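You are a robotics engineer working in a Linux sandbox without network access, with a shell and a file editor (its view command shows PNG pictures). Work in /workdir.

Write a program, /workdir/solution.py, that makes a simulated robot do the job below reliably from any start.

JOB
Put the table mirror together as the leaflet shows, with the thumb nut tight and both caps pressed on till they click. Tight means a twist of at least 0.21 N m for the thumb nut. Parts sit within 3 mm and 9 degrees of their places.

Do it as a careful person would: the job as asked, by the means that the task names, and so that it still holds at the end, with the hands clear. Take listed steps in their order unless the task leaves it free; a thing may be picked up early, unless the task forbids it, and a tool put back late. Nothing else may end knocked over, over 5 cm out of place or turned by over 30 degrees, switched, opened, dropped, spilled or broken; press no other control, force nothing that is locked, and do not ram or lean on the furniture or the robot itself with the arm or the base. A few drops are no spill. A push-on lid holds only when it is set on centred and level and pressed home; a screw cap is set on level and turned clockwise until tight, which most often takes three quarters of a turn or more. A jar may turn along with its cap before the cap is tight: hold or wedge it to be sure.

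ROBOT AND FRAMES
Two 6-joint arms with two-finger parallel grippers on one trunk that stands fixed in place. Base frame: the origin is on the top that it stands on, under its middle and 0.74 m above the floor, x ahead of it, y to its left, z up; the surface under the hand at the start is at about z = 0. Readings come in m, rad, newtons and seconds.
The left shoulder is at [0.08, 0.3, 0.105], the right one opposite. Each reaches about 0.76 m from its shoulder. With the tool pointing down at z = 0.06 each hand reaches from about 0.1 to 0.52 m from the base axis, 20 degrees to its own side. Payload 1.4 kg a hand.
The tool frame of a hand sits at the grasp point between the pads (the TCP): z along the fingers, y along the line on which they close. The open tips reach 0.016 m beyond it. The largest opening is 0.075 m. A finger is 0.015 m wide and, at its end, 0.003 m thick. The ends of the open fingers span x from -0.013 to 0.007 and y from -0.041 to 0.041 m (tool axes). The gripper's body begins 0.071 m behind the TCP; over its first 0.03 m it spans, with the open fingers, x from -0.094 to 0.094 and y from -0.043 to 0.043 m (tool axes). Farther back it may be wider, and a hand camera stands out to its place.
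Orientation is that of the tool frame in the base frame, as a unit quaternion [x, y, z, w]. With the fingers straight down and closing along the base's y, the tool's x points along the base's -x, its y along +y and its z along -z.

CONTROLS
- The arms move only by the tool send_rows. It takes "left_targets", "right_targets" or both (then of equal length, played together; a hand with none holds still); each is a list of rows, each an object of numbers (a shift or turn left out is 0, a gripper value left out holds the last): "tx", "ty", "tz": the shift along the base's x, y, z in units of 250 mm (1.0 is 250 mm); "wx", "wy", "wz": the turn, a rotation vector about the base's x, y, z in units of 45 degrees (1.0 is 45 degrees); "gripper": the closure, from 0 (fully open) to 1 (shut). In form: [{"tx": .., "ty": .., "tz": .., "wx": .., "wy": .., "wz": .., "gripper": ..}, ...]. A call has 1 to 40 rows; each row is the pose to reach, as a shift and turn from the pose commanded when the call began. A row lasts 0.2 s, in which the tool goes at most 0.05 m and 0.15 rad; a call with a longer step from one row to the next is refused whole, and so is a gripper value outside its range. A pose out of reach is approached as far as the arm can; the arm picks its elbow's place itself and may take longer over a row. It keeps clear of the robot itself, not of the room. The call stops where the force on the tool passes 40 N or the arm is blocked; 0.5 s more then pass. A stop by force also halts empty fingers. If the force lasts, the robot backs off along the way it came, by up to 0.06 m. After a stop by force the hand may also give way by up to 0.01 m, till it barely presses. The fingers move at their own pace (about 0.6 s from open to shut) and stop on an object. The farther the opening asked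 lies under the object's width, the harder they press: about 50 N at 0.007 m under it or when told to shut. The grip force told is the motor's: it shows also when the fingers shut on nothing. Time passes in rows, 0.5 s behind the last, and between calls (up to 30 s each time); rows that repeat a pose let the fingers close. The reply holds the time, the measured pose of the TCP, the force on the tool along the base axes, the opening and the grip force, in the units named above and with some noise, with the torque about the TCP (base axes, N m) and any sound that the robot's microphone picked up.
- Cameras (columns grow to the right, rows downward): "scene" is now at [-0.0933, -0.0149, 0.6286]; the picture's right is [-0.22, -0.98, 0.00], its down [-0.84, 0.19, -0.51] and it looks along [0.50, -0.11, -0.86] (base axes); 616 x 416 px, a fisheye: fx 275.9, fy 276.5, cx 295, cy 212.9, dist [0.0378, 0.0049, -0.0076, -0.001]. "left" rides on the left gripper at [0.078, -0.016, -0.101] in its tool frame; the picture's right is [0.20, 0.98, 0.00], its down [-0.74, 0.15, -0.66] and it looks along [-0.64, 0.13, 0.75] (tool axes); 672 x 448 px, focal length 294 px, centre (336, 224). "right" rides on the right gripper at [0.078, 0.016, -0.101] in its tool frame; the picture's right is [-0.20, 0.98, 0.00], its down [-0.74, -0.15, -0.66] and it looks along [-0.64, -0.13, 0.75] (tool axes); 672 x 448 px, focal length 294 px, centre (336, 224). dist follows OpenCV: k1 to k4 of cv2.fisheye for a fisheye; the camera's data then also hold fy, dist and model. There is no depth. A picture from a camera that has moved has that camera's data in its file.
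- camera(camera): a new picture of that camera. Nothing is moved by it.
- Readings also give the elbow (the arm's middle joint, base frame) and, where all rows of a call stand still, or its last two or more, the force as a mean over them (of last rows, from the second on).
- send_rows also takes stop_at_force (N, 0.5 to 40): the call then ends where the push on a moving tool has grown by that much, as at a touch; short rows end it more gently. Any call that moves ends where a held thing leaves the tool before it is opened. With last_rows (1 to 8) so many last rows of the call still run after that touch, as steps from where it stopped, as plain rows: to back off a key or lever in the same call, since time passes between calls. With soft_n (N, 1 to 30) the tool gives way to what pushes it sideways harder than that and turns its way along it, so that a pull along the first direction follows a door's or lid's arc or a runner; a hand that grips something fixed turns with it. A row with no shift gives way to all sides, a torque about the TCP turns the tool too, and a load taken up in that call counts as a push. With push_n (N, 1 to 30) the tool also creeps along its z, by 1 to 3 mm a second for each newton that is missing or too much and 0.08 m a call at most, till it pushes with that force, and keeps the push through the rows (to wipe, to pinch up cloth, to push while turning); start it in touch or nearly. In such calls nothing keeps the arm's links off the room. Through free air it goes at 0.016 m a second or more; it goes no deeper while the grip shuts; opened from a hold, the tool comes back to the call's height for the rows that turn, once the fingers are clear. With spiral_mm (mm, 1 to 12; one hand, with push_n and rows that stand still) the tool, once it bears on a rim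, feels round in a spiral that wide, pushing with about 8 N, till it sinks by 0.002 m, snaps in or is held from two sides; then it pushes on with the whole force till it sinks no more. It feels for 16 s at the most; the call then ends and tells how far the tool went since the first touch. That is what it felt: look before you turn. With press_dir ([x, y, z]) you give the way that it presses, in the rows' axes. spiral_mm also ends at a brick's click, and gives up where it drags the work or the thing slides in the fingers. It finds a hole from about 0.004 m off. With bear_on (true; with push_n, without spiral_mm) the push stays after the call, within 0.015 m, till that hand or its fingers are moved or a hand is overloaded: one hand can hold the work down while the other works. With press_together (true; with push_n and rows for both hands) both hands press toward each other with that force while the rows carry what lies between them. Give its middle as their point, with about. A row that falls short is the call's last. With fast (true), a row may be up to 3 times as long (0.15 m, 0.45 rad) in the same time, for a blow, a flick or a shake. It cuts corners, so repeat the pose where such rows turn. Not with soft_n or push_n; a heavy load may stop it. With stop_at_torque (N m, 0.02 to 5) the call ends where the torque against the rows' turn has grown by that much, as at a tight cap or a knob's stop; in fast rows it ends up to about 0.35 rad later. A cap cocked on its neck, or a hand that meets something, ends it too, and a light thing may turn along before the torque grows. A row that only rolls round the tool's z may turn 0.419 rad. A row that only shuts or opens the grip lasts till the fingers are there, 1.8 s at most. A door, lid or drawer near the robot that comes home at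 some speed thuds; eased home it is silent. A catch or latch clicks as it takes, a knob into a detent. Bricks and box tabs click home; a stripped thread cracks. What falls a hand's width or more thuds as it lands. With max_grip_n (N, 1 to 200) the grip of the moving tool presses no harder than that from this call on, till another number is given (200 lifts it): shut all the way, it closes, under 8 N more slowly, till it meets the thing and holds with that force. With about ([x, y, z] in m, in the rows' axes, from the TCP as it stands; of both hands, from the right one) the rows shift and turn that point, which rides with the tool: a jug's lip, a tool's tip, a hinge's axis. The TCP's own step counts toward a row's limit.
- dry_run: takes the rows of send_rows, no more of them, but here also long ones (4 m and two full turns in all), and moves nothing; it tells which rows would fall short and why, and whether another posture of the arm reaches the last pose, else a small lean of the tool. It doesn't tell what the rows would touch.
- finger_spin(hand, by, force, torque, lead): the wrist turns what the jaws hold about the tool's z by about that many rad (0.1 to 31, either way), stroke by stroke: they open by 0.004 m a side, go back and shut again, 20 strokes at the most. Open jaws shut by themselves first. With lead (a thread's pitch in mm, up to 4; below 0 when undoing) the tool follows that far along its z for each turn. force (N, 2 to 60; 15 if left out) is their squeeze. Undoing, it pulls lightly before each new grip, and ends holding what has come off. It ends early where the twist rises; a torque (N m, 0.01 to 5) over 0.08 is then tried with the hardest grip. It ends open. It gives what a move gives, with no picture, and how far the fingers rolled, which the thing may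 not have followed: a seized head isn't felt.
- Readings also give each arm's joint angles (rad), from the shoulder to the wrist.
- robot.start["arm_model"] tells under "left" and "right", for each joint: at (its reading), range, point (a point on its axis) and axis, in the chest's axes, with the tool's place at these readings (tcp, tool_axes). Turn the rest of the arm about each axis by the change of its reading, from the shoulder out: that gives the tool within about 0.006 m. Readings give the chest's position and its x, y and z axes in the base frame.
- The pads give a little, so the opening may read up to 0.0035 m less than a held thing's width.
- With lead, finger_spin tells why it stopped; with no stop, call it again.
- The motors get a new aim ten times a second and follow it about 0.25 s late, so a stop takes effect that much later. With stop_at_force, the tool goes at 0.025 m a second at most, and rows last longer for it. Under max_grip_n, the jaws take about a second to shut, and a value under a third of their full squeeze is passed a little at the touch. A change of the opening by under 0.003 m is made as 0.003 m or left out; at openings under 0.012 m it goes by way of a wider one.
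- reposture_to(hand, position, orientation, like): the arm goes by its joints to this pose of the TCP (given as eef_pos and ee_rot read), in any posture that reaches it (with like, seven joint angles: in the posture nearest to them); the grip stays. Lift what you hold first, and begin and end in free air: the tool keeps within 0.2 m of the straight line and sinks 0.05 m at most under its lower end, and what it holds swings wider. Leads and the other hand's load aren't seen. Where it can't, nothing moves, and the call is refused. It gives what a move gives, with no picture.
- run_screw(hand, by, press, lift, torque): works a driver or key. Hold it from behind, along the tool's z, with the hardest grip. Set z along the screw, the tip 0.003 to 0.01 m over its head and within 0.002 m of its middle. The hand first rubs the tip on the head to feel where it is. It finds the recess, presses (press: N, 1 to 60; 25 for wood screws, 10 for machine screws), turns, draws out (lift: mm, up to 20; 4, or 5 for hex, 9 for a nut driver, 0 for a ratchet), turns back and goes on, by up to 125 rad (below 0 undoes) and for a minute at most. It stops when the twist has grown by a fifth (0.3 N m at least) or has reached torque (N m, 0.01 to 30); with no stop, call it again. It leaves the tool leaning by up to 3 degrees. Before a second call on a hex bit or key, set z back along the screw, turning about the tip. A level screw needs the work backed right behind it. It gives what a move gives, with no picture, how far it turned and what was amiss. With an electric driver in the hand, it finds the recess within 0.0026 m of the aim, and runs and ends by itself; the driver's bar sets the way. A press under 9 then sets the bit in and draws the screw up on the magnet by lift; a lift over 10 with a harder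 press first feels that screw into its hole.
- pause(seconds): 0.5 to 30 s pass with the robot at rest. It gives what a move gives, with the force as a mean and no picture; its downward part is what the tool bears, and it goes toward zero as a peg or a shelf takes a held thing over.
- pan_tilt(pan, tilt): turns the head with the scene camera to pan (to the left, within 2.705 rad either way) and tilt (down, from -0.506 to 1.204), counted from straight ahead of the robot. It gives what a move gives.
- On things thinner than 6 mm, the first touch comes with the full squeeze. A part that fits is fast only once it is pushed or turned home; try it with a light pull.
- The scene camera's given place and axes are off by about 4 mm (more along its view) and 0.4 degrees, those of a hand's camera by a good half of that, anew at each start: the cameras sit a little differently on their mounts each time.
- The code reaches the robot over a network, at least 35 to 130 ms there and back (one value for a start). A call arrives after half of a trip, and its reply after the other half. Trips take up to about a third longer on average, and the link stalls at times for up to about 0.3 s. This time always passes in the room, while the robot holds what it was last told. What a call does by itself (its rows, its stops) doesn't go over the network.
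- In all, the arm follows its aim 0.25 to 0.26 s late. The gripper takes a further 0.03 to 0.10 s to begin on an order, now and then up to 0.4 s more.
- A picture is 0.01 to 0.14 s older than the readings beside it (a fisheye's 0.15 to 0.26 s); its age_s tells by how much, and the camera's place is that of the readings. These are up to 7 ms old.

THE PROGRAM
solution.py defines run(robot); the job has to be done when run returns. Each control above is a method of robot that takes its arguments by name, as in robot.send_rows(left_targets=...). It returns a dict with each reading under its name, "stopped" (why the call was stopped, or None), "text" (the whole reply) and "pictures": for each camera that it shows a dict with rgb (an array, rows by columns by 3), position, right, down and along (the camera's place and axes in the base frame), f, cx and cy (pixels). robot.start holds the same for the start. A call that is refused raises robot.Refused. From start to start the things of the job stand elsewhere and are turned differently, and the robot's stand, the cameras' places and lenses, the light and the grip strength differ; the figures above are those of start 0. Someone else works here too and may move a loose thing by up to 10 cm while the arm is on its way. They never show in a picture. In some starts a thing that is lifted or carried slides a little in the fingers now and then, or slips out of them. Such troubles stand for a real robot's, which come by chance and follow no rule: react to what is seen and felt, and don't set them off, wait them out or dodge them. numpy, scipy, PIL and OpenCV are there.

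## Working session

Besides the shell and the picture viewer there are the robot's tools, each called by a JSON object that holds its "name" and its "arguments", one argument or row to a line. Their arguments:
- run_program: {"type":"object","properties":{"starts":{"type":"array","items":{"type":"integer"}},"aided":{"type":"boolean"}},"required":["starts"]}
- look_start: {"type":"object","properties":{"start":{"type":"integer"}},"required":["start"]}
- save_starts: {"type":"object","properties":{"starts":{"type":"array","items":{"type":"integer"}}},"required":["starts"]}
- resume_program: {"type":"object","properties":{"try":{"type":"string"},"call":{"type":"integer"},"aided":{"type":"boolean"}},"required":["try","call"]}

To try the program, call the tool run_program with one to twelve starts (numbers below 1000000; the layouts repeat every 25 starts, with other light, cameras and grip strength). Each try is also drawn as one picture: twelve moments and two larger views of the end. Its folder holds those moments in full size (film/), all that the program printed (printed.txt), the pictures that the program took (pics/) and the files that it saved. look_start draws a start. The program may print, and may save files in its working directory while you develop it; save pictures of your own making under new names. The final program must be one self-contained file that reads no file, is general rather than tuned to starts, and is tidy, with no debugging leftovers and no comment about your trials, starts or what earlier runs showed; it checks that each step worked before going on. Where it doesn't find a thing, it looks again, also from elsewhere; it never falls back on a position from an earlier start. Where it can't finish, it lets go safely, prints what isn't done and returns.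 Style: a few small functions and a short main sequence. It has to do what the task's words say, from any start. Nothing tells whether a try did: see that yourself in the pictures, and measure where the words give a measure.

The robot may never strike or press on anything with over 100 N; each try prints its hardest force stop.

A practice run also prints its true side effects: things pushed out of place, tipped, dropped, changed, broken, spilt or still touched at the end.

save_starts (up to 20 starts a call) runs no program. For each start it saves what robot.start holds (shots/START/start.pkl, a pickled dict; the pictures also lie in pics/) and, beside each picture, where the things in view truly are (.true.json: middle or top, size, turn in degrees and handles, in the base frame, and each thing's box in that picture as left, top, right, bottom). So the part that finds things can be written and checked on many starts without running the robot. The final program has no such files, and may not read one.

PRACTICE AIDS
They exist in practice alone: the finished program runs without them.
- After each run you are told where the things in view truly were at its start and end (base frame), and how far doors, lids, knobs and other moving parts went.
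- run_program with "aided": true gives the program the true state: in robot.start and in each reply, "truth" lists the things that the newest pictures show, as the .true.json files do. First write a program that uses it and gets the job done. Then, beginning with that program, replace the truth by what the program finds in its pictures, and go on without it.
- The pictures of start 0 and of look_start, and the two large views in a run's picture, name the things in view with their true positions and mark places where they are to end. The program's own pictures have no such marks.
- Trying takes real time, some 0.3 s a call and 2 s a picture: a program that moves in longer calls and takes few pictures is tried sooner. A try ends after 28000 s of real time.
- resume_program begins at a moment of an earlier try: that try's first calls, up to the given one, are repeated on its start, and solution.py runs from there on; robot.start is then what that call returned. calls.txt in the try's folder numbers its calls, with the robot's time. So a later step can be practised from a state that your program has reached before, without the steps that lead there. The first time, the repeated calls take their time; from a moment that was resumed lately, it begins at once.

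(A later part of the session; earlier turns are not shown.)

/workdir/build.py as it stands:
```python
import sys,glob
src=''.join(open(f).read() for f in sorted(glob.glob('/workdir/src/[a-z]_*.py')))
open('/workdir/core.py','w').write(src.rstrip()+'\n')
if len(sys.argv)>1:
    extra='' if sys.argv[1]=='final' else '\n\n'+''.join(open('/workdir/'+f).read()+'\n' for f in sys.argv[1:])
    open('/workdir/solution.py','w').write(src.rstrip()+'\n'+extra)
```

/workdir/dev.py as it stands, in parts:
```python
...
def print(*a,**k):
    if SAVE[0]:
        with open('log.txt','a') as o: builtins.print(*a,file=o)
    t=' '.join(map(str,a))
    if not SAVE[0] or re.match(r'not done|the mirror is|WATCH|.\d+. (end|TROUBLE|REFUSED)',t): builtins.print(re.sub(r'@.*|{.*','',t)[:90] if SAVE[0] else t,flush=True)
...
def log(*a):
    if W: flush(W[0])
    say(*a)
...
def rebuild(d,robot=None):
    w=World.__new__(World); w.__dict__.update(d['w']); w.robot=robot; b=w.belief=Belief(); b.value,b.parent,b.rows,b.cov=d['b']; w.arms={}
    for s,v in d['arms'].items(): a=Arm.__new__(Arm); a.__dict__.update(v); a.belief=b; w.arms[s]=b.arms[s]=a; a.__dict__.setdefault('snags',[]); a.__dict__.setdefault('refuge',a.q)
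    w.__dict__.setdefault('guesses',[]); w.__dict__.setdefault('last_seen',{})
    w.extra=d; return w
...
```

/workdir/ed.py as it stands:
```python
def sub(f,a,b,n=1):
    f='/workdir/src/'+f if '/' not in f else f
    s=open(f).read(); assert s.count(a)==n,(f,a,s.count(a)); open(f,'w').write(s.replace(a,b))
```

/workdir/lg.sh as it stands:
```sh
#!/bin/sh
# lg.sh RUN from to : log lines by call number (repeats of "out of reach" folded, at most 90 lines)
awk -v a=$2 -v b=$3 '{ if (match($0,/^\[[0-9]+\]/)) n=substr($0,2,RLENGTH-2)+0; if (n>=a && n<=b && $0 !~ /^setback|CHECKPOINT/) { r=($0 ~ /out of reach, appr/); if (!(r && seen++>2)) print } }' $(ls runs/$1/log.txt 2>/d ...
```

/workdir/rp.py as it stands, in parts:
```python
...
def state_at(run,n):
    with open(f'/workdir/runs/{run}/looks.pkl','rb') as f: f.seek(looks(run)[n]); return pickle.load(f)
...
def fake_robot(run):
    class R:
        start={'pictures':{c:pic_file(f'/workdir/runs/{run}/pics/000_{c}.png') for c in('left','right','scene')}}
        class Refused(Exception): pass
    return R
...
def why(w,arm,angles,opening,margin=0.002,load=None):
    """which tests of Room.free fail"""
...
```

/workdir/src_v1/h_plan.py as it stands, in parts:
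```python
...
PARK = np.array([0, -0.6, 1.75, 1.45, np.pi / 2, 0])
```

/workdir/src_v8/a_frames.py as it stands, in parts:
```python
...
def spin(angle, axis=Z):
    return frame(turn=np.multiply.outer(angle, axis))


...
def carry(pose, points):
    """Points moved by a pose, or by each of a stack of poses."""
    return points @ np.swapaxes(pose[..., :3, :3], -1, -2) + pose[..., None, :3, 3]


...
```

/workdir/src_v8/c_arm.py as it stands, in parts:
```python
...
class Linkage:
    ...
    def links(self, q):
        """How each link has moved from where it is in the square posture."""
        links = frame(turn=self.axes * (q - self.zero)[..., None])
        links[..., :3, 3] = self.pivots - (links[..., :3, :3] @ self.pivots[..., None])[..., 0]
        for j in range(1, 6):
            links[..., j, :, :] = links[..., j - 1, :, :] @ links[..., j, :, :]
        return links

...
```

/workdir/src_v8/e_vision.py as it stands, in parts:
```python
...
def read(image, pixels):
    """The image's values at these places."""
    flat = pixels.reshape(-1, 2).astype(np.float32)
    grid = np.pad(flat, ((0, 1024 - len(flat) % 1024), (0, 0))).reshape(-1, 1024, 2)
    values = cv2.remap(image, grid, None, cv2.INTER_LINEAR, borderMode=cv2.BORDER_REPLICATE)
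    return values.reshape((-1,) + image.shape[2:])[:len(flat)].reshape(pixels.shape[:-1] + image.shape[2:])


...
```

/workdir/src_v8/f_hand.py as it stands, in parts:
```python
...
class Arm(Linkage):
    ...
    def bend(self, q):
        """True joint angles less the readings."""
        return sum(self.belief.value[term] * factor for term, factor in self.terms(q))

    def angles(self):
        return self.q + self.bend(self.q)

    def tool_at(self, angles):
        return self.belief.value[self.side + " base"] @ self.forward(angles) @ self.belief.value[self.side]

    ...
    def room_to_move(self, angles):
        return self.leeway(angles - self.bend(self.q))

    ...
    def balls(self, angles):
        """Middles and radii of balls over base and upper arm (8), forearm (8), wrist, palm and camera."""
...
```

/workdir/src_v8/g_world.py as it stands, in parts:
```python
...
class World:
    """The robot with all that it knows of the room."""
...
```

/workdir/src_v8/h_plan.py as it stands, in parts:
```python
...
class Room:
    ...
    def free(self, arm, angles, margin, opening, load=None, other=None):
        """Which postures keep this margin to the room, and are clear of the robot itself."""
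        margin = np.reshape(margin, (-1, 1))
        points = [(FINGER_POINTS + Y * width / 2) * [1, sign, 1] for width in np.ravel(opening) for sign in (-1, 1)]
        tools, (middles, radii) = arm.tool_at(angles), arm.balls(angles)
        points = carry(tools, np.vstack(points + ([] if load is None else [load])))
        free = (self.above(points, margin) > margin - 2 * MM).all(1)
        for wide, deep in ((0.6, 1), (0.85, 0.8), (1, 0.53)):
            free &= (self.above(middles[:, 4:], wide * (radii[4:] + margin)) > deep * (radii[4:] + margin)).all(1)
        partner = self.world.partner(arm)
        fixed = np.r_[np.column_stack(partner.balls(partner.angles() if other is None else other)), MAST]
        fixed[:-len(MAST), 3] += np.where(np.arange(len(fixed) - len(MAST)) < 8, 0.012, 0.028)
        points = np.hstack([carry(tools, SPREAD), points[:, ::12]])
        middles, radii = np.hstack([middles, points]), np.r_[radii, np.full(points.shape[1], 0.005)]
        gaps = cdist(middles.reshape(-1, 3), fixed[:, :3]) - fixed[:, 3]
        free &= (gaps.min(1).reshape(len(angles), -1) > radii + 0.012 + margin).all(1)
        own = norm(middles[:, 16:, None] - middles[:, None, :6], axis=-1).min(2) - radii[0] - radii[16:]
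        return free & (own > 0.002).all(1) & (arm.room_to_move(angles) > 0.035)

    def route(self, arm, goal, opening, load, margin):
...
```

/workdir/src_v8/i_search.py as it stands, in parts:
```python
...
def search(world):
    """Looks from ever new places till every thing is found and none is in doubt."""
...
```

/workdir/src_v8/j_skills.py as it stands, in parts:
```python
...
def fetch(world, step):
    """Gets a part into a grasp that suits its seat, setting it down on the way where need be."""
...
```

```bash
cd /workdir && python - <<'E'
from ed import sub
sub('h_plan.py','''        return free & (own > 0.002).all(1) & (arm.room_to_move(angles) > 0.035)
''','''        ahead = ((middles[:, 15] - arm.pivots[0]) * spin(angles[:, 0])[:, :3, 0]).sum(1)  # the wrist, of the first axis
        return free & (own > 0.002).all(1) & (ahead > 0.045) & (arm.room_to_move(angles) > 0.035)
''')
E
cat src/a_frames.py | sed -n 1,89p; ./lg.sh 040_start340 395 500 200 110
```

```text
"""Puts the table mirror together as its leaflet shows.

The parts are found by colour and then measured by fitting their edges to the pictures. One Kalman
filter holds the parts' poses together with the errors of the arms and cameras, so that a held part
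can be steered onto its seat. Lengths are in metres, except where a shape or table says millimetres.
"""
import collections
import functools
import itertools
import re

import cv2
import numpy as np
from scipy.spatial import ConvexHull
from scipy.spatial.distance import cdist
from scipy.spatial.transform import Rotation

MM, DEG = 1e-3, np.pi / 180
X, Y, Z = np.eye(3)
SIDES = ("left", "right")
inv, norm = np.linalg.inv, np.linalg.norm


class Trouble(Exception):
    """A step did not work out."""


# ---------------------------------------------------------------- frames

def frame(shift=(0, 0, 0), turn=(0, 0, 0)):
    """4 x 4 pose(s) from shift(s) and rotation vector(s)."""
    shift, turn = np.broadcast_arrays(np.asarray(shift, float), np.asarray(turn, float))
    pose = np.zeros(shift.shape[:-1] + (4, 4))
    pose[..., :3, :3] = Rotation.from_rotvec(turn.reshape(-1, 3).copy()).as_matrix().reshape(shift.shape + (3,))
    pose[..., :3, 3], pose[..., 3, 3] = shift, 1
    return pose


def spin(angle, axis=Z):
    return frame(turn=np.multiply.outer(angle, axis))


def from_axes(origin, axes):
    return frame(origin, Rotation.from_matrix(np.transpose(axes)).as_rotvec())


def camera_pose(picture):
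    return from_axes(picture["position"], [picture["right"], picture["down"], picture["along"]])


def unframe(pose):
    """Shift and rotation vector of a pose, as six numbers."""
    return np.r_[pose[:3, 3], Rotation.from_matrix(pose[:3, :3]).as_rotvec()]


def carry(pose, points):
    """Points moved by a pose, or by each of a stack of poses."""
    return points @ np.swapaxes(pose[..., :3, :3], -1, -2) + pose[..., None, :3, 3]


def level(pose):
    """The room's axes at a pose's origin, as seen from that pose."""
    return inv(pose) @ frame(pose[:3, 3])


def line(start, end, pace):
    """Poses from just after the start to the end, at most this far apart."""
    step = unframe(inv(start) @ end)
    shares = np.linspace(0, 1, 2 + int(max(norm(step[:3]) / pace, norm(step[3:]) / 0.13)))[1:, None]
    return start @ frame(shares * step[:3], shares * step[3:])


def adjoint(pose):
    """Turns a small motion given in the pose's own frame into one in the outer frame."""
    turn = pose[:3, :3]
    return np.block([[turn, np.cross(pose[:3, 3], turn.T).T], [np.zeros((3, 3)), turn]])


def covariance(sigma, along):
    """The covariance of a small motion whose standard deviations refer to the axes of a pose."""
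    effect = adjoint(along) * sigma
    return effect @ effect.T


def spread(shift_mm, turn_deg):
    """Six standard deviations from one or three for the shift and one or three for the turn."""
    return np.r_[np.ones(3) * shift_mm * MM, np.ones(3) * turn_deg * DEG]


[397] look r rac 98/146 cap1 98/120 | 
[397] in hand cap 1 [1.6 0.1 -0.4 0.1 0.8 0.2] w21.7
[399] look r pos1 88/135 foo 99/116 cro 99/99 cap1 99/66 pos2 84/33 hol 86/128 col 81/38 nut 92/40 | 
[402] look r pos1 95/84 foo 99/148 cro 99/43 cap1 87/53 pos2 94/21 hol 88/130 col 83/38 nut 81/40 | 
[402] steered cap 1 [-0.6 0.4 0.3 -0.0 0.1 -0.2] 4 calls
[405] lowered cap 1 [2.2 0.1 9.5 0.0 -1.8 -0.0]
[406] look r pos1 92/137 foo 99/138 cro 99/46 cap1 96/59 hol 89/136 col 70/42 nut 84/40 | 
[408] look r pos1 80/156 foo 99/130 cro 99/46 cap1 93/63 hol 88/133 col 75/41 nut 89/41 | 
[410] look r pos1 90/87 foo 99/143 cro 99/47 cap1 88/56 hol 88/129 col 84/41 nut 86/43 | 
[410] steered cap 1 [0.5 0.1 1.3 -0.2 -0.4 -0.4] 3 calls
[413] lowered cap 1 [2.9 0.6 9.9 -0.0 -2.0 -0.5]
[414] look r pos1 94/89 foo 99/135 cro 99/45 cap1 93/59 hol 88/131 col 87/43 nut 83/44 | 
[416] look r pos1 94/100 foo 99/132 cro 97/46 cap1 93/54 pos2 99/12 hol 88/130 col 90/42 nut 92/43 | 
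[419] look r pos1 96/86 foo 99/147 cro 94/43 cap1 89/53 hol 88/131 !col 65/40 p0.0 nut 90/39 | 
[419] steered cap 1 [-0.5 0.2 -0.3 0.3 -0.1 -0.0] 4 calls
[422] lowered cap 1 [2.6 -1.0 9.0 -0.7 -1.3 -0.1]
[423] look r pos1 96/91 foo 99/135 cro 97/45 cap1 90/65 hol 89/135 col 88/42 nut 81/42 | 
[425] look r pos1 91/119 foo 99/129 cro 97/92 cap1 97/59 hol 91/135 col 89/40 nut 80/41 | 
[428] look r pos1 96/160 foo 98/156 cro 98/29 cap1 92/64 hol 89/129 col 72/37 nut 88/38 | 
[428] steered cap 1 [0.1 0.5 0.2 0.1 0.1 0.1] 4 calls
[431] lowered cap 1 [2.9 -2.3 9.6 -0.7 -1.6 0.0]
[432] look r pos1 90/129 foo 99/143 cro 99/86 cap1 95/66 hol 87/134 col 77/36 nut 91/37 | 
[433] TROUBLE the cap 1 does not go into its place @ fit_part>insert
[434] look s foo 71/66 cro 84/57 !pos2 61/34 p0.9 !rac 3/46 p0.0 hol 86/65 col 97/16 !nut 39/26 p0.0 | 
[436] look r pos1 92/108 foo 99/122 cro 94/96 cap1 96/88 hol 90/128 col 81/38 nut 79/38 | 
[439] look r pos1 92/87 foo 99/148 cro 97/37 cap1 90/55 hol 88/133 col 82/40 nut 82/39 | 
[439] steered cap 1 [-0.4 0.4 0.7 0.2 -0.4 -0.3] 4 calls
[442] lowered cap 1 [1.4 -1.8 10.3 -1.0 -2.4 0.3]
[443] look r pos1 93/136 foo 99/135 cro 97/91 cap1 91/74 hol 88/137 !col 60/38 p1.0 nut 89/37 | 
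[445] look r pos1 96/101 foo 99/130 cro 98/88 cap1 91/76 hol 89/133 !col 67/37 p1.0 nut 86/38 | 
[450] look r pos1 95/83 foo 99/148 cro 96/41 cap1 87/57 hol 88/133 col 81/40 nut 92/39 | 
[450] steered cap 1 [0.3 0.5 0.1 0.1 -0.3 -0.3] 6 calls
[453] lowered cap 1 [3.2 -0.2 7.5 -0.1 -1.2 -0.4]
[454] look r pos1 96/168 foo 99/142 cro 99/45 cap1 92/64 hol 86/135 col 82/42 nut 88/39 | 
[456] look r pos1 92/105 foo 99/131 cro 95/45 cap1 99/62 hol 88/135 col 83/41 nut 89/40 | 
[460] look r pos1 96/85 foo 99/152 cro 99/30 cap1 92/69 hol 87/132 col 76/37 nut 92/38 | 
[462] steered cap 1 [-0.8 0.1 -0.5 0.2 0.2 0.2] 7 calls
[465] lowered cap 1 [2.0 -1.8 9.4 -1.1 -1.2 0.2]
[466] look r pos1 95/177 foo 99/141 cro 99/87 cap1 93/67 hol 90/135 !col 45/36 p1.0 nut 86/40 | 
[468] look r pos1 89/141 foo 99/129 cro 99/79 cap1 96/66 hol 88/136 !col 22/35 p1.0 nut 95/38 | 
[473] look r pos1 93/165 foo 97/158 cro 99/28 cap1 92/83 pos2 80/19 hol 85/131 col 73/36 nut 81/39 | 
[475] look r pos1 98/155 foo 96/164 cro 99/28 cap1 95/78 hol 88/127 !col 59/35 p1.0 nut 94/38 | 
[476] steered cap 1 [-0.2 0.3 -1.4 0.2 0.3 -0.1] 9 calls
[479] lowered cap 1 [2.2 -1.2 8.1 -0.7 -1.5 0.1]
[480] look r pos1 85/128 foo 99/152 cro 97/69 cap1 94/58 hol 85/133 !col 40/31 p1.0 nut 90/37 | 
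[481] TROUBLE the cap 1 does not go into its place @ fit_part>insert
[482] look s foo 73/65 cro 81/55 !pos2 63/36 p0.9 !rac 5/44 p0.0 hol 82/65 !cap1 41/25 p0.1 col 99/16 !nut 53/26 p0.0 | 
[482] halfway [240.0 -220.0 0.0 0.0 0.0 60.0] [240.0 -220.0 0.0 0.0 0.0 60.0]
[484] look r pos1 99/44 foo 73>2mm>87/217 !cro 46/59 p0.7 hol 85/80 cap1 91/127 pos2 99/144 cap2 94/84 !col 61/112 p0.7 nut 93/43 | 
[486] look r pos1 99/19 foo 84/202 !cro 51/103 p0.7 hol 91/155 cap1 93/126 pos2 99/148 cap2 92/70 col 82/123 nut 96/44 | 
[486] steered cap 1 [0.3 -0.6 0.1 0.0 0.4 0.2] 3 calls
[490] lowered cap 1 [0.8 -0.5 1.0 -0.0 -0.6 -0.1]
[493] look r pos1 96/156 foo 78/226 cro 69/89 hol 93/116 pos2 98/127 cap1 93/150 cap2 97/88 col 74/98 nut 83/37 | 
[493] released cap 1 None [0.8 -0.4 -0.0 0.0 0.0 0.9]
[493] choice right 2 2.6
[495] look r pos1 96/146 foo 84/227 cro 68/84 hol 91/107 pos2 99/128 cap1 97/152 cap2 96/97 col 67/97 nut 72/38 | 
[497] look r pos1 99/14 foo 83/199 !cro 40/89 p0.6 hol 90/89 cap1 77>0mm>86/160 pos2 99/150 cap2 95/68 col 79/137 nut 77/45 | 
[497] steered right [0.1 0.1 -0.8 -0.5 -0.2 -1.6] 1 calls
[497] at cap 1 pitch 30 roll 0 up -0.9
[500] look r pos1 99/45 foo 79/220 !cro 55/59 p0.8 hol 86/79 cap1 94/114 pos2 99/143 cap2 95/93 col 76/111 nut 97/51 | 
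[500] in hand cap 1 [-0.8 0.0 0.5 0.1 0.3 0.1] w21.7
```

```bash
cd /workdir && cat t_c.py; python build.py; OMP_NUM_THREADS=1 timeout 200 python t_c.py 040_start340 cap_1 402 406 410 414 419 423; ./lg.sh 040_start340 500 530 200 30
```

```text
from rp import *
run=sys.argv[1]; name=sys.argv[2].replace('_',' '); ims=[]
for n in map(int,sys.argv[3:]):
    w,v=world_at(run,n); w.measure_all(v,[name]); ims.append(crop(v,name,4,55))
    builtins.print(n,six(w.offset(name,turned_like(seat(w,name),w.belief.pose(name),name))),six(np.sqrt(np.diag(w.belief.doubt(SEATS[name][0],name)))))
show(ims)
402 [-1.1 0.4 11.3 -0.0 0.1 -0.2] [1.0 0.2 0.7 0.4 0.8 0.6]
406 [1.4 0.6 9.6 0.1 -2.0 4.1] [1.3 0.2 0.9 0.4 1.0 0.7]
410 [-1.5 0.1 12.3 -0.2 -0.4 -0.4] [1.0 0.2 0.7 0.4 0.8 0.6]
414 [2.4 -0.3 9.3 -0.1 -1.0 -2.0] [1.2 0.2 0.8 0.4 1.0 0.8]
419 [0.6 0.2 10.7 0.3 -0.1 -0.0] [0.9 0.2 0.6 0.4 0.8 0.6]
423 [2.6 -0.2 9.0 -1.0 -1.8 -0.5] [1.1 0.2 0.8 0.4 0.9 0.8]
[500] look r pos1 99/45 foo 79/220 !cro 55/59 p0.8 hol 86/79 cap1 94/114 pos2 99/143 cap2 95/93 col 76/111 nut 97/51 | 
[500] in hand cap 1 [-0.8 0.0 0.5 0.1 0.3 0.1] w21.7
[502] look r pos1 92/111 foo 99/114 cro 96/94 cap1 99/62 pos2 86/31 hol 91/128 col 80/38 nut 92/38 | 
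[505] look r pos1 93/85 foo 99/150 cro 96/43 cap1 95/55 pos2 92/22 hol 86/128 col 84/40 nut 88/39 | 
[507] look r pos1 95/85 foo 99/151 cro 93/44 cap1 92/54 hol 86/130 col 87/39 nut 81/37 | 
[507] steered cap 1 [-0.5 -0.5 0.4 -0.0 -0.0 -0.3] 6 calls
[511] lowered cap 1 [2.2 0.6 1.1 -0.2 -0.9 0.2]
[514] look r pos1 98/114 foo 99/135 cro 99/55 pos2 89/84 hol 84/120 cap1 94/58 col 77/38 nut 88/35 | 
[514] released cap 1 post 1 [0.4 0.3 0.1 1.0 0.7 2.1]
[514] choice right 55 0.9
[516] look r pos1 98/124 foo 99/42 cro 96/70 pos2 97/63 hol 90/122 cap1 97/66 col 93/23 nut 93/64 | 
[519] look r pos1 93/143 foo 99/56 cro 98/49 pos2 97/64 cap1 94/60 hol 89/118 col 92/42 nut 96/69 | 
[520] steered right [-0.3 -0.1 -0.9 0.1 0.3 0.2] 5 calls
[524] send_rows  heard: snap
done: cap 1
[527] look s foo 96/65 cro 81/58 pos2 72/37 hol 85/64 col 99/17 cap1 89/46 !nut 63/26 p0.0 | 
[527] choice right 0 7.0
[529] look r cap2 97/142 | 
```

View /tmp/a.png

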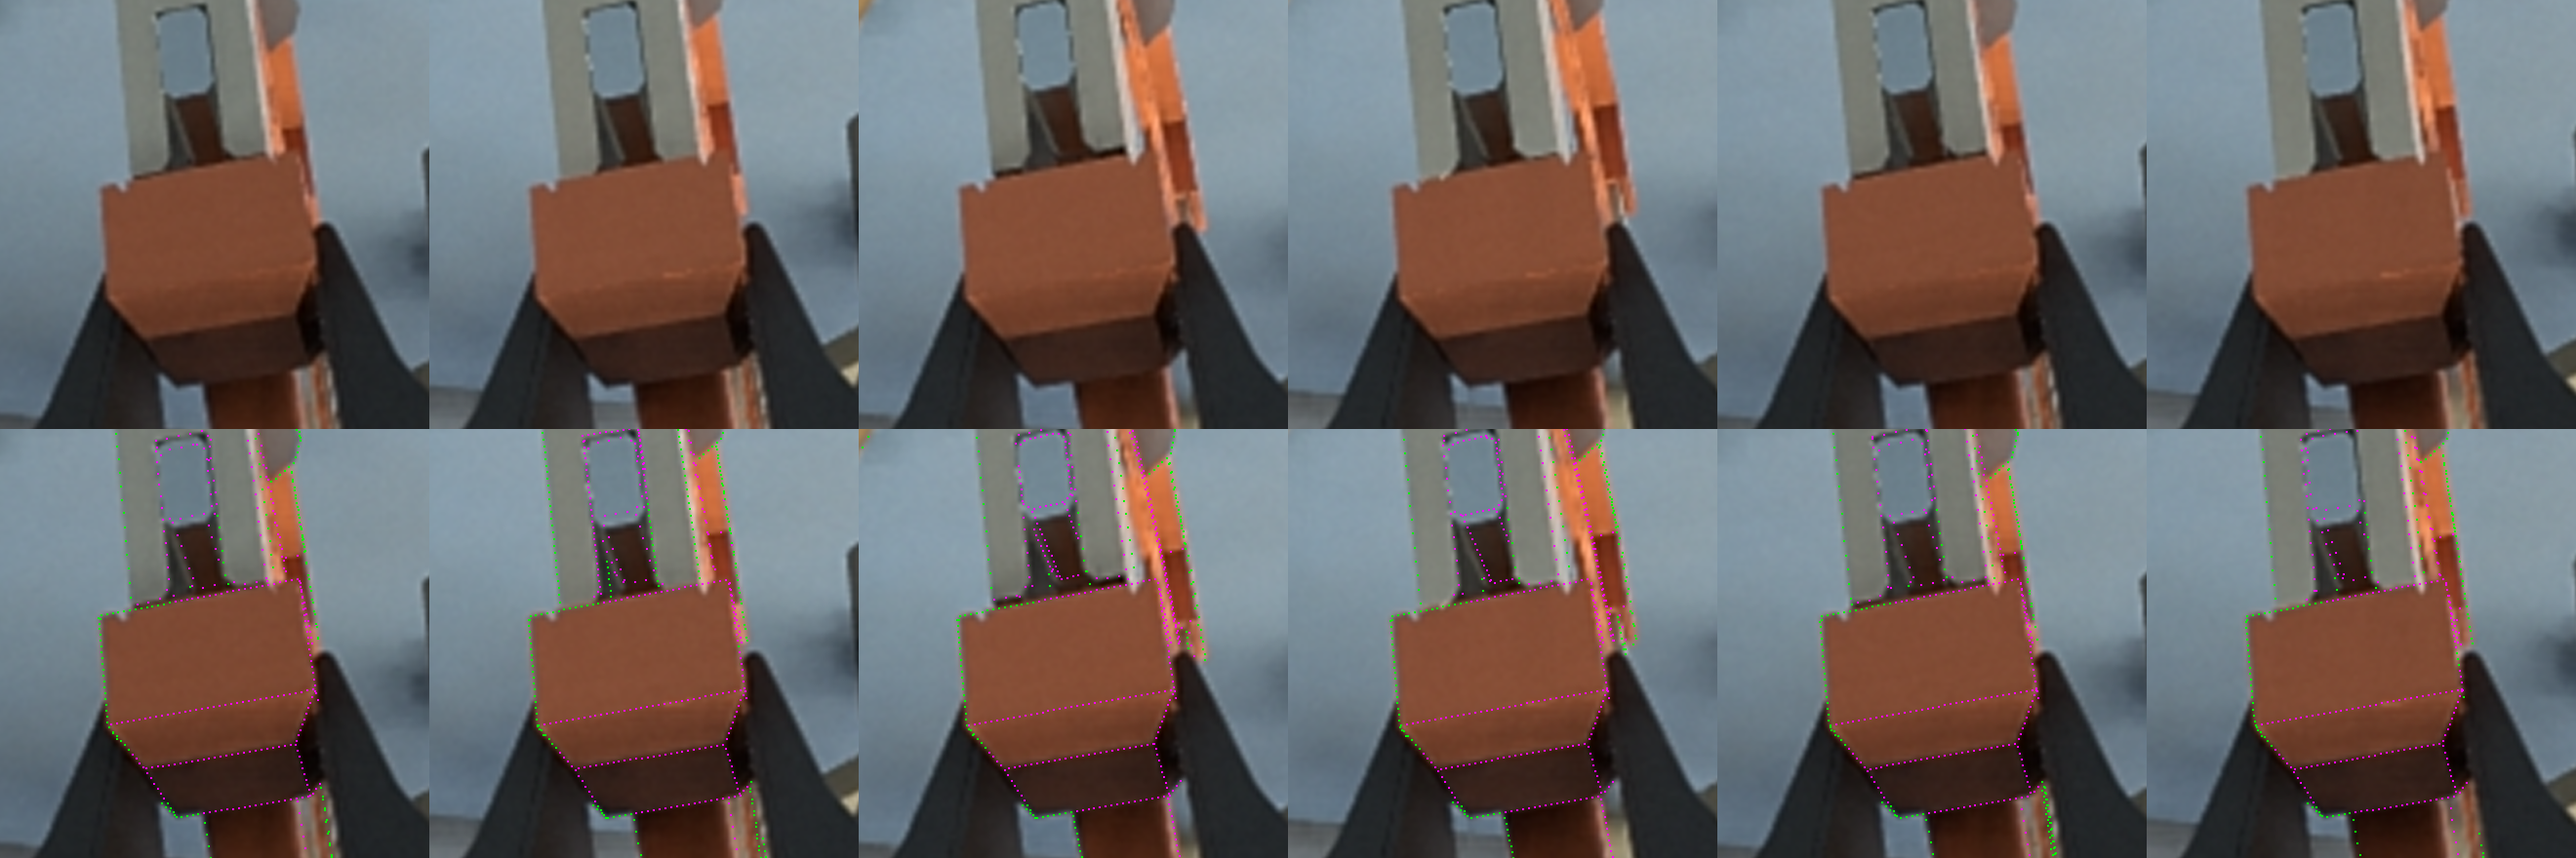

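```bash
cd /workdir && cat > t_ins.py <<'E'
import re,glob,sys,collections
import numpy as np
S=collections.defaultdict(list)
for f in sorted(sum([glob.glob(f'runs/{r}_start*/log.txt') for r in sys.argv[1:]],[])):
    L=open(f).read().split('\n'); tries=collections.defaultdict(list)
    for i,l in enumerate(L):
        m=re.match(r'\[(\d+)\] lowered (\w+(?: \d)?) \[(.*)\]',l)
        if m:
            nxt=next((x for x in L[i+1:] if re.search('released|lowered|TROUBLE',x)),'')
            if 'None' in nxt: continue
            tries[m[2]].append((np.array(m[3].split(),float),'released' in nxt))
    for k,v in tries.items(): S[k.split()[0]].append((f.split('/')[1][-3:],v))
for k,v in S.items():
    print(k,[len(t) for _,t in v])
    if k in('cap','post','mirror'):
        for s,t in v:
            if len(t)>1: print('   ',s,' '.join(f"({e[0]:.1f},{e[1]:.1f},{e[2]:.0f})" for e,ok in t))
E
python t_ins.py 040 039; ./lg.sh 040_start331 310 375 200 70
```

```text
column [1, 1, 1, 1, 2, 2, 1, 1, 1, 1, 1, 1, 2, 1, 1, 1, 1, 2, 1, 1, 3, 1, 1]
crossbar [1, 1, 1, 1, 1, 1, 1, 1, 1, 1, 2, 1, 1, 1, 1, 1, 1, 1, 1, 1, 1, 1, 1]
nut [1, 1, 1, 1, 1, 1, 2, 1, 1, 1, 2, 1, 1, 1, 1, 1, 1, 1, 1, 1, 1, 1, 1]
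post [1, 1, 1, 1, 1, 1, 1, 1, 1, 1, 1, 1, 1, 1, 1, 1, 1, 1, 1, 1, 1, 1, 1, 1, 1, 1, 4, 1, 1, 1, 1, 1, 1, 1, 1, 1, 1, 1, 1, 1, 1, 1, 1, 1, 1, 1]
    331 (0.7,-1.0,20) (1.1,-1.2,19) (0.4,-1.4,19) (1.5,-1.2,19)
mirror [1, 1, 1, 1, 2, 1, 1, 4, 1, 1, 1, 2, 1, 1, 1, 3, 1, 1, 1, 2, 1, 1, 1]
    312 (2.2,0.0,7) (0.4,-1.1,4)
    319 (0.8,2.3,24) (5.6,-1.7,21) (1.2,3.3,24) (2.5,1.1,5)
    325 (6.6,-3.0,8) (2.4,-1.0,2)
    333 (0.9,-2.3,9) (-3.0,1.3,23) (1.6,0.8,3)
    340 (1.2,-0.6,5) (0.8,-0.5,3)
cap [1, 1, 1, 1, 2, 1, 1, 1, 1, 1, 2, 1, 1, 1, 1, 1, 1, 1, 2, 1, 1, 1, 1, 1, 1, 1, 4, 1, 1, 1, 1, 1, 1, 3, 1, 1, 1, 1, 9, 1, 1, 2, 1, 1, 1, 1]
    305 (-1.3,4.2,10) (-0.3,2.3,2)
    314 (0.2,1.9,10) (0.3,0.3,2)
    321 (-4.0,-0.4,8) (-3.7,0.5,2)
    331 (-0.3,-2.7,12) (-0.5,-1.3,8) (0.7,-1.3,8) (-0.3,-1.8,4)
    334 (1.2,1.6,7) (1.2,2.1,7) (0.1,0.1,4)
    340 (2.2,0.1,10) (2.9,0.6,10) (2.6,-1.0,9) (2.9,-2.3,10) (1.4,-1.8,10) (3.2,-0.2,8) (2.0,-1.8,9) (2.2,-1.2,8) (2.2,0.6,1)
    342 (1.2,-1.5,9) (-1.3,-1.3,2)
[310] lowered post 1 [0.7 -1.0 20.1 -1.2 0.5 -0.1]
[311] send_rows  the left tool went since the first touch: [0.0003, -0.0008, -0.0003]
[312] look l pos1 72/199 foo 88/112 cro 95/120 hol 94/116 pos2 88/85 col 82/88 nut 91/211 | 
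[314] look l pos1 74/227 foo 96/94 cro 96/77 hol 94/120 pos2 89/84 col 91/84 nut 86/208 | 
[319] look l pos1 74/230 foo 90/100 cro 94/84 hol 94/117 pos2 90/79 col 82/80 nut 86/204 | 
[320] steered post 1 [-0.4 -0.1 0.1 -0.1 0.1 0.0] 7 calls
[324] lowered post 1 [1.1 -1.2 19.3 -1.4 0.6 -0.0]
[325] send_rows  the left tool went since the first touch: [0.0001, -0.0006, -0.0005]
[326] look l pos1 73/198 foo 91/111 cro 94/117 hol 94/121 pos2 85/85 col 90/88 nut 91/211 | 
[328] look l pos1 74/205 foo 95/98 cro 98/79 hol 93/122 pos2 88/85 col 84/86 nut 86/211 | 
[333] look l pos1 83/226 foo 94/102 cro 96/83 hol 93/119 pos2 90/82 col 91/82 nut 85/204 | 
[335] look l pos1 81/225 foo 93/100 cro 91/84 hol 94/116 pos2 89/81 col 87/80 nut 85/204 | 
[337] look l pos1 82/230 foo 89/99 cro 93/80 hol 96/115 pos2 88/82 col 91/82 nut 86/207 | 
[338] steered post 1 [-0.4 -0.4 -1.9 0.2 0.1 -0.0] 11 calls
[342] lowered post 1 [0.4 -1.4 19.2 -1.6 0.4 0.6]
[343] send_rows STOP the left tool went since the first touch: [-0.0007, -0.0003, -0.0051] | stopped in row 3 (left hand): it sank and bears again, or is held from two sides; the commanded pose is now
[344] look l pos1 71/196 foo 90/111 cro 94/113 hol 93/119 pos2 88/87 col 82/94 nut 90/215 | 
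[345] TROUBLE the post 1 does not go into its place @ fit_part>insert
[346] look s foo 83/91 !cro 65/74 p0.9 rac 68>1mm>81/116 !hol 54/37 p0.7 mir 77/78 col 92/14 nut 88/51 cap1 92/28 | 
[348] look l pos1 79/218 foo 99/77 cro 95/84 hol 93/114 pos2 92/74 col 96/73 nut 86/192 | 
[350] look l pos1 83/214 foo 93/102 cro 98/83 hol 97/116 pos2 88/82 col 86/81 nut 86/205 | 
[353] look l pos1 86/216 foo 87/108 cro 92/80 hol 93/118 pos2 90/80 col 91/81 nut 88/206 | 
[356] look l pos1 81/227 foo 92/103 cro 96/84 hol 92/119 pos2 89/82 col 88/80 nut 86/205 | 
[356] steered post 1 [-0.5 -0.3 -0.6 -0.1 0.2 -0.1] 9 calls
[360] lowered post 1 [1.5 -1.2 19.1 -1.6 0.4 0.2]
[361] send_rows STOP the left tool went since the first touch: [0.0022, -0.0014, -0.0188] | stopped in row 3 (left hand): it sank and bears again, or is held from two sides; the commanded pose is now 
[362] look l pos1 89/169 foo 85/134 cro 95/104 hol 93/82 pos2 84/92 col 81/94 nut 92/227 | 
[365] look l foo 84/225 pos1 91/137 cro 83/97 hol 90/83 pos2 87/132 col 97/70 nut 90/146 | 
[365] released post 1 crossbar [-0.0 -0.1 0.2 -0.5 0.3 0.4]
done: post 1
[366] look s foo 82/91 !cro 59/72 p0.9 rac 68>1mm>76/115 mir 75/79 col 87/14 nut 90/51 cap1 92/28 | 
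[366] choice left 1 1.6
[368] look l pos1 95/139 foo 68>1mm>84/298 pos2 83/107 hol 94/77 !cro 33/122 p0.9 col 67/112 nut 86/194 | 
[370] look l !pos1 59/89 p0.8 pos2 90/154 foo 86/158 hol 96/113 !cro 3/76 p0.8 !col 56/88 p0.2 | 
[372] look l pos1 70/75 pos2 86/163 foo 87/145 hol 96/95 !cro 27/70 p0.9 !col 35/83 p0.1 | 
[372] steered left [-0.5 0.5 -0.1 -0.0 0.3 0.5] 3 calls
[372] at post 2 pitch 15 roll 0 up -1.0
[375] look l !pos1 62/126 p0.8 pos2 92/152 foo 72/81 hol 76>1mm>93/114 !cro 53/54 p1.0 col 84/96 !nut 48/50 p1.0 | 
[375] in hand post 2 [0.9 0.1 -0.6 -0.2 -1.1 -0.1] w15.1
```

```bash
cd /workdir && ./lg.sh 040_start342 139 160 200 30; export OMP_NUM_THREADS=1; (timeout 280 python mock.py "range(0,25,3)" > /tmp/m1.txt 2>&1 &) ; timeout 280 python mock.py "range(1,25,3)" > /tmp/m2.txt 2>&1; sleep 20; cut -c1-200 /tmp/m1.txt /tmp/m2.txt
```

```text
[139] look l foo 91/172 hol 93/97 pos1 89/125 col 94/157 | 
[139] released column foot [0.6 -0.4 0.3 -0.0 0.2 -0.7]
done: column
[140] look s foo 89/87 rac 54>3mm>68/80 cro 71/178 hol 99/54 pos2 70/41 pos1 99/23 mir 74/78 cap1 93/31 cap2 96/32 | 
[140] choice left 6 6.8
[142] look l cro 98/134 foo 97/254 hol 94/81 pos2 86/113 col 99/16 | 
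[144] look l cro 97/104 foo 82/242 hol 97/68 pos2 83/99 | 
[147] TROUBLE the left hand is blocked @ fit_part>fetch>pick>reach_for>steer>correct
[148] look s foo 77/59 rac 72/116 cro 69/139 hol 99/41 mir 84/79 cap1 90/32 cap2 96/32 !nut 60/31 p0.7 | 
[148] choice right 9 6.9
[151] look r foo 91/121 cro 92/107 hol 96/134 pos2 71/45 col 93/113 | 
[153] look r foo 93/186 cro 92/120 hol 98/98 col 93/127 | 
[155] look r foo 98/181 cro 97/123 hol 97/81 col 94/127 | 
[158] look r foo 95/173 cro 98/123 hol 98/84 col 95/126 | 
[158] steered right [-1.2 -1.0 -0.8 -0.1 -0.2 -0.4] 6 calls
[158] at crossbar pitch 0 roll 0 up -1.0
0 66s 389 MB 9 187 [ 240 -120 -105] 28.4 26.9|foo0|stay 25.4 25.4|col15|cro12|nut0|nut0|stay 21.0 21.0|pos115|pos215|stay 17.6 17.6|mir35|cap130|out|cap222|IN
3 92s 392 MB 9 248 [ 260  -60 -105] inf 20.2|foo0|stay 18.8 18.8|col15|cro12|nut0|nut0|stay 14.2 14.2|pos115|pos215|stay 10.5 10.5|mir25|cap130|out|cap215|halfway|cap215|halfway|cap215|halfway|cap215|
6 55s 395 MB 9 187 [140 -20  60] 27.0 27.0|foo0|stay 25.7 25.7|col15|cro12|nut0|nut0|stay 21.3 21.3|pos125|pos225|stay 17.5 17.5|mir40|cap130|IN|cap230|out
9 42s 396 MB 2 51 [240  20 -90] inf 24.9|foo0|stay 23.5 23.5|col15|cro12|no free spot for the crossbar|no free spot for the crossbar|halfway|cro24|no free spot for the crossbar|no free spot for the cr
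1 147s 389 MB 9 300 [320 -80  75] 30.7 22.4|foo0|stay 21.1 21.1|col15|cro12|nut0|nut0|stay 16.2 16.2|pos125|pos215|stay 12.6 12.6|mir35|cap1-20|halfway|cap115|halfway|cap115|halfway|cap115|halfway|cap
4 45s 391 MB 9 307 [ 320    0 -105] inf 23.0|foo0|stay 21.6 21.6|col15|cro-30|nut0|nut0|stay 14.9 14.9|pos145|pos215|[140 -20 -90] 10.6 10.6|foo0|mir25|cap130|out|cap230|IN
7 50s 394 MB 9 200 [180  60 -90] 33.2 23.5|foo20|stay 21.7 21.7|col15|cro36|nut0|nut0|stay 16.1 16.1|pos125|pos245|stay 12.0 12.0|mir25|cap138|out|cap2-20|halfway|cap238|out
```

```bash
cd /workdir && cat mock.py; cut -c1-600 /tmp/m1.txt | sed -n 4p; cut -c1-600 /tmp/m2.txt | sed -n 1p
```

```text
"""kinematic dry run of the whole job on the known layouts"""
import sys,json,time,core
src=open('core.py').read()+open('dev.py').read(); exec(src)
from scipy.spatial import cKDTree
L=json.load(open('layouts.json')); VERB='v' in sys.argv[2:]
class Refused(Exception): pass
def clearance(w,arm,path,opening):
    poses=w.poses(arm.held); worst=(9,'')
    for n,T in poses.items():
        if n not in TREES: TREES[n]=cKDTree(shape_of(n).points)
        m,r=arm.balls(path); B=inv(T)
        d=(TREES[n].query(carry(B,m[:,4:].reshape(-1,3)))[0].reshape(len(path),-1)-r[4:]).min()
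        worst=min(worst,(d,n))
    return worst
TREES={}
def follow(w,arm,path,opening=None,press=False,**o):
    path=np.array(path); Proxy.n+=1
    if arm.room_to_move(path).min()<0: NOTES.append('limit')
    c=clearance(w,arm,path,opening)
    if c[0]<0.001: NOTES.append(f'near {c[1]} {c[0]*1e3:.0f}')
    q=path[-1]-arm.bend(path[-1])
    for _ in range(2): q=path[-1]-arm.bend(q)
    arm.q=q
    if opening is not None: arm.opening=opening
    if press and arm.opening==0: w.clicked=True
    stop='stop_at_torque' in o and w.offset('nut',seat(w,'nut'))[2]<1e-3
    return {'stopped':stop,arm.side+'_moment':[0,0,0.5*press*('nut' in w.belief.parent and w.belief.parent['nut']=='foot' and w.offset('nut',seat(w,'nut'))[2]<1e-3)]}
def grip(w,arm,opening):
    if opening==0:
        n=min(set(w.poses())-set(FIXED),key=lambda n:norm(carry(w.belief.pose(n),shape_of(n).points)-(w.belief.pose(arm.side)@PADS)[:3,3],axis=1).min()+0.02*(n in w.done or n not in STEPS[:len(w.done)+1]))
        if 'nut' in w.done and norm((w.belief.pose('nut')-w.belief.pose(arm.side))[:3,3])<0.03: n='nut'
        opening=WIDTH[kind(n)]*MM
    arm.opening=opening
World.follow=follow; World.grip=grip; World.look=lambda *a:None
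World.command=lambda w,*a,**k:NOTES.append('spiral')
search=survey=lambda w:None
_say=say
def say(*a):
    if VERB: _say(*a)
    if a[0] in('TROUBLE','halfway','NO ROUTE, rising'): NOTES.append(a[-1] if len(a)<2 else a[0] if a[0]=='halfway' else a[1])
    if a[0]=='at': NOTES.append(short(a[1])+a[2].split()[1]+('r'+a[2].split()[3] if a[2].split()[3] not in('0','-0') else ''))
    if a[0]=='steered' and 'cap' in a[1] and W0[0].belief.pose(a[1])[2,3]>0.1: NOTES.append('IN' if (inv(seat(W0[0],a[1]))@W0[0].belief.pose(W0[0].holder().side))[0,0]>0 else 'out')
    if a[0]=='site': NOTES.append((a[1] if isinstance(a[1],str) else str(np.r_[a[1][:2]*1e3,a[1][5]/DEG].round().astype(int)))+' '+a[-1])
def world_for(s):
    st=pickle.load(open(f'shots/{s}/start.pkl','rb'))
    class R: start=st
    R.Refused=Refused
    th=list(L[str(s)]); names=[t['name'] for t in th]
    if 'leaflet' not in names: th.append(dict(name='leaflet',centre=[0.61,-0.1,0],yaw=-90))
    if 'thumb nut' not in names: th.append(dict(name='nut',centre=[0.45,-0.35,0],yaw=0))
    if names.count('post cap')<2: th.append(dict(name='cap',centre=[0.514,-0.254,0] if s==9 else [0.48,-0.2,0],yaw=0))
    w=World(R); from_truth(w,th)
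    for arm in w.arms.values(): follow(w,arm,[PARK])
    return w
NOTES=[]; W0=[]
if __name__=='__main__':
  for s in eval(sys.argv[1]):
    w=world_for(s); W0[:]=[w]; NOTES.clear(); t=time.time(); Proxy.n=0
    if not VERB: G['print']=lambda *a,**k:None
    assemble(w)
    try: w.park()
    except Trouble: pass
    G['print']=builtins.print; print(s,f'{time.time()-t:.0f}s',__import__('resource').getrusage(0).ru_maxrss>>10,'MB',len(w.done),Proxy.n,'|'.join(NOTES),flush=True)
9 42s 396 MB 2 51 [240  20 -90] inf 24.9|foo0|stay 23.5 23.5|col15|cro12|no free spot for the crossbar|no free spot for the crossbar|halfway|cro24|no free spot for the crossbar|no free spot for the crossbar|no free spot for the crossbar|halfway|cro0|no free spot for the crossbar
1 147s 389 MB 9 300 [320 -80  75] 30.7 22.4|foo0|stay 21.1 21.1|col15|cro12|nut0|nut0|stay 16.2 16.2|pos125|pos215|stay 12.6 12.6|mir35|cap1-20|halfway|cap115|halfway|cap115|halfway|cap115|halfway|cap115|halfway|no grasp of the cap 1 suits its seat|cap115|halfway|cap115|halfway|cap115|halfway|cap115|halfway|cap115|halfway|no grasp of the cap 1 suits its seat|cap130|halfway|cap145|out|cap230|out
```

```bash
cd /workdir && export OMP_NUM_THREADS=1; mkdir -p /tmp/v8 && cat src_v8/[a-z]_*.py > /tmp/v8/core.py && cp mock.py dev.py layouts.json /tmp/v8/ && ln -sfn /workdir/shots /tmp/v8/shots && cd /tmp/v8 && (timeout 250 python mock.py "[9,3]" > /tmp/m3.txt 2>&1 &) ; timeout 250 python mock.py "[1]" > /tmp/m4.txt 2>&1; sleep 45; cut -c1-400 /tmp/m3.txt /tmp/m4.txt
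```

```text
9 57s 391 MB 9 203 [180 -20  90] 19.9 19.9|foo0|stay 18.7 18.7|col15|cro12|nut0|nut0|stay 14.1 14.1|pos115|pos225|stay 10.7 10.7|mir25|cap115|halfway|cap122|out|cap230|out
1 48s 392 MB 9 191 [ 300 -120   75] 21.5 18.5|foo0|stay 17.3 17.3|col15|cro12|nut0|nut0|stay 12.6 12.6|pos125|pos215|stay 9.1 9.1|mir35|cap138|out|cap230|out
```

```bash
cd /workdir && export OMP_NUM_THREADS=1; cp src_v8/h_plan.py src/h_plan.py; python build.py; cat > t_r2.py <<'E'
from rp import *
run='040_start342'
d=state_at(run,491); w=rebuild(d,fake_robot(run)); arm=w.arms['left']
def radius(a):
    wr=carry(arm.links(a)[...,3,:,:],arm.pivots[4:5])[...,0,:]-arm.pivots[0]
    return wr[...,0]*np.cos(a[...,0])-wr[...,1]*np.sin(a[...,0])
builtins.print(radius(PARK), radius(np.array([2.31,-1.07,2.28,1.35,2.74,0.79])), arm.axes)
builtins.print(arm.balls(np.array([2.31,-1.07,2.28,1.35,2.74,0.79]))[0][:18]*1000)
class Stop(Exception): pass
def follow(w,arm,path,*a,**k):
    path=np.array(path); builtins.print('follow',arm.side,len(path))
    if arm.side=='left':
        for p in path[::2]: builtins.print(p,f'{radius(p)*1e3:.0f}',why(w,arm,p,0.043),arm.tool_at(p)[:3,3]*1e3)
        raise Stop
    arm.q=path[-1]-arm.bend(path[-1])
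World.follow=follow; World.grip=lambda *a:None
w.belief.parent['cap 2']
try: fetch(w,'cap 2')
except Stop: pass
E
timeout 200 python t_r2.py
```

```text
0.1199730162824327 0.037041195092941716 [[ 0.  0. -1.]
 [ 0.  1. -0.]
 [ 0.  1. -0.]
 [ 0.  1.  0.]
 [ 1. -0.  0.]
 [ 0.  0.  1.]]
[[ 59.8  300.    64.3 ]
 [ 46.33 285.22 105.2 ]
 [ 72.33 313.75 126.33]
 [ 98.34 342.27 147.46]
 [124.35 370.8  168.59]
 [150.35 399.33 189.72]
 [176.36 427.86 210.85]
 [202.37 456.39 231.98]
 [202.37 456.39 231.98]
 [179.01 430.76 255.76]
 [155.65 405.14 279.54]
 [132.29 379.51 303.32]
 [108.93 353.89 327.1 ]
 [ 85.57 328.27 350.88]
 [ 62.21 302.64 374.66]
 [ 34.85 272.63 312.75]
 [ -4.56 229.4  351.21]
 [ 66.73 184.02 311.94]]
[0] choice left 2 3.0
follow right 39
follow left 36
[ 0.08 -0.64  1.81  1.31  1.58  0.01] 110 ([], 'own 60', 'lee 0.281') [246.87 288.21 248.97]
[ 0.22 -0.7   1.81  1.28  1.56 -0.  ] 93 ([], 'own 63', 'lee 0.311') [239.67 261.49 261.75]
[ 0.35 -0.76  1.81  1.25  1.53 -0.02] 76 ([], 'own 66', 'lee 0.341') [227.48 236.89 274.9 ]
[ 0.48 -0.82  1.81  1.22  1.5  -0.03] 58 ([], 'own 69', 'lee 0.372') [210.73 215.43 288.3 ]
[ 0.61 -0.88  1.81  1.19  1.47 -0.04] 40 ([], 'own 72', 'lee 0.402') [190.11 198.05 301.81]
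[ 0.75 -0.94  1.81  1.16  1.44 -0.06] 22 ([], 'own 75', 'lee 0.432') [166.5  185.54 315.31]
[ 0.88 -1.    1.81  1.13  1.41 -0.07] 3 ([], 'own 78', 'lee 0.462') [140.96 178.5  328.65]
[ 0.95 -1.03  1.82  1.11  1.4  -0.08] -6 ([], 'own 80', 'lee 0.478') [127.84 177.17 335.21]
[ 1.01 -0.9   1.81  1.09  1.38 -0.14] 36 ([], 'own 87', 'lee 0.504') [137.25 145.39 327.16]
[ 1.08 -0.77  1.79  1.06  1.37 -0.2 ] 80 ([], 'own 94', 'lee 0.531') [142.58 112.3  314.58]
[ 1.14 -0.64  1.78  1.03  1.35 -0.26] 123 ([], 'own 101', 'lee 0.558') [143.47  78.87 297.46]
[ 1.2  -0.5   1.77  1.01  1.33 -0.33] 165 ([], 'own 109', 'lee 0.585') [139.74  46.12 275.84]
[ 1.27 -0.37  1.76  0.98  1.32 -0.39] 206 ([], 'own 119', 'lee 0.611') [131.38  15.14 249.88]
[ 1.33 -0.24  1.75  0.95  1.3  -0.45] 245 ([], 'own 129', 'lee 0.638') [118.6  -13.01 219.79]
[ 1.4  -0.1   1.74  0.93  1.28 -0.51] 281 ([], 'own 139', 'lee 0.665') [101.81 -37.28 185.9 ]
[ 1.46  0.03  1.73  0.9   1.27 -0.57] 313 ([], 'own 151', 'lee 0.691') [ 81.6  -56.71 148.59]
[ 1.49  0.09  1.73  0.89  1.26 -0.6 ] 328 ([], 'own 157', 'lee 0.705') [ 70.46 -64.34 128.8 ]
[ 1.42  0.12  1.74  0.86  1.25 -0.6 ] 333 ([], 'own 160', 'lee 0.734') [ 96.02 -66.89 118.21]
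```

```bash
cd /workdir && python - <<'E'
from ed import sub
sub('h_plan.py','''        return free & (own > 0.002).all(1) & (arm.room_to_move(angles) > 0.035)
''','''        wrist_out = ((middles[:, 15] - arm.pivots[0]) * spin(angles[:, 0], arm.axes[0])[:, :3, 0]).sum(1)
        return free & (own > 0.002).all(1) & (wrist_out > 0.045) & (arm.room_to_move(angles) > 0.035)
''')
sub('h_plan.py','"""Which postures keep this margin to the room, and are clear of the robot itself."""','"""Which postures keep this margin to the room, are clear of the robot itself, and have the wrist off its first axis."""')
E
python build.py; export OMP_NUM_THREADS=1; timeout 100 python t_r2.py | tail -22 | cut -c1-60; (timeout 250 python mock.py "[9,3,14]" > /tmp/m1.txt 2>&1 &) ; timeout 250 python mock.py "[1,12,20]" > /tmp/m2.txt 2>&1; sleep 10; cut -c1-300 /tmp/m1.txt /tmp/m2.txt /tmp/m3.txt
```

```text
 [ -4.56 229.4  351.21]
 [ 66.73 184.02 311.94]]
[0] choice left 2 3.0
follow right 36
follow left 34
[ 0.08 -0.62  1.81  1.32  1.55  0.02] 116 ([], 'own 57', 'le
[ 0.22 -0.64  1.83  1.32  1.44  0.01] 109 ([], 'own 56', 'le
[ 0.35 -0.67  1.84  1.32  1.34  0.01] 103 ([], 'own 55', 'le
[ 0.49 -0.69  1.85  1.31  1.24  0.  ] 97 ([], 'own 53', 'lee
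[ 0.62 -0.72  1.86  1.31  1.14 -0.  ] 91 ([], 'own 52', 'lee
[ 0.76 -0.75  1.88  1.31  1.03 -0.01] 85 ([], 'own 51', 'lee
[ 0.89 -0.77  1.89  1.3   0.93 -0.01] 79 ([], 'own 49', 'lee
[ 1.03 -0.8   1.9   1.3   0.83 -0.02] 73 ([], 'own 48', 'lee
[ 1.16 -0.82  1.92  1.3   0.72 -0.03] 68 ([], 'own 47', 'lee
[ 1.18 -0.76  1.9   1.27  0.76 -0.06] 86 ([], 'own 50', 'lee
[ 1.22 -0.63  1.88  1.21  0.83 -0.14] 124 ([], 'own 59', 'le
[ 1.25 -0.51  1.86  1.15  0.9  -0.22] 162 ([], 'own 70', 'le
[ 1.28 -0.38  1.84  1.09  0.97 -0.29] 199 ([], 'own 83', 'le
[ 1.32 -0.26  1.81  1.03  1.04 -0.37] 235 ([], 'own 99', 'le
[ 1.35 -0.13  1.79  0.97  1.11 -0.45] 270 ([], 'own 118', 'l
[ 1.39 -0.01  1.77  0.92  1.18 -0.52] 303 ([], 'own 139', 'l
[ 1.42  0.12  1.74  0.86  1.25 -0.6 ] 333 ([], 'own 160', 'l
9 43s 390 MB 9 203 [180 -20  90] 19.9 19.9|foo0|stay 18.7 18.7|col15|cro12|nut0|nut0|stay 14.1 14.1|pos115|pos225|stay 10.7 10.7|mir25|cap115|halfway|cap122|out|cap230|out
3 36s 393 MB 9 201 [200 -60 -90] 20.1 19.3|foo0|stay 18.0 18.0|col15|cro12|nut0|nut0|stay 13.5 13.5|pos115|pos215|[160 -40  75] 10.4 9.3|foo0|mir25|cap138|out|cap230|out
1 38s 391 MB 9 191 [ 300 -120   75] 21.5 18.5|foo0|stay 17.3 17.3|col15|cro12|nut0|nut0|stay 12.6 12.6|pos125|pos215|stay 9.1 9.1|mir35|cap138|out|cap230|out
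12 37s 392 MB 9 202 [200 -60 -90] 24.0 23.8|foo0|stay 22.4 22.4|col15|cro12|nut43|halfway|nut0|nut0|stay 11.7 11.7|pos115|pos215|stay 8.5 8.5|mir35|cap130|out|cap222|out
20 32s 395 MB 9 189 [200  60 -90] 20.0 17.5|foo0|stay 16.3 16.3|col15|cro12|nut0|nut0|stay 11.3 11.3|pos115|pos215|stay 7.9 7.9|mir25|cap122|out|cap230|out
9 57s 391 MB 9 203 [180 -20  90] 19.9 19.9|foo0|stay 18.7 18.7|col15|cro12|nut0|nut0|stay 14.1 14.1|pos115|pos225|stay 10.7 10.7|mir25|cap115|halfway|cap122|out|cap230|out
3 50s 394 MB 9 201 [200 -60 -90] 20.1 19.3|foo0|stay 18.0 18.0|col15|cro12|nut0|nut0|stay 13.5 13.5|pos115|pos215|[160 -40  75] 10.4 9.3|foo0|mir25|cap138|out|cap230|out
```

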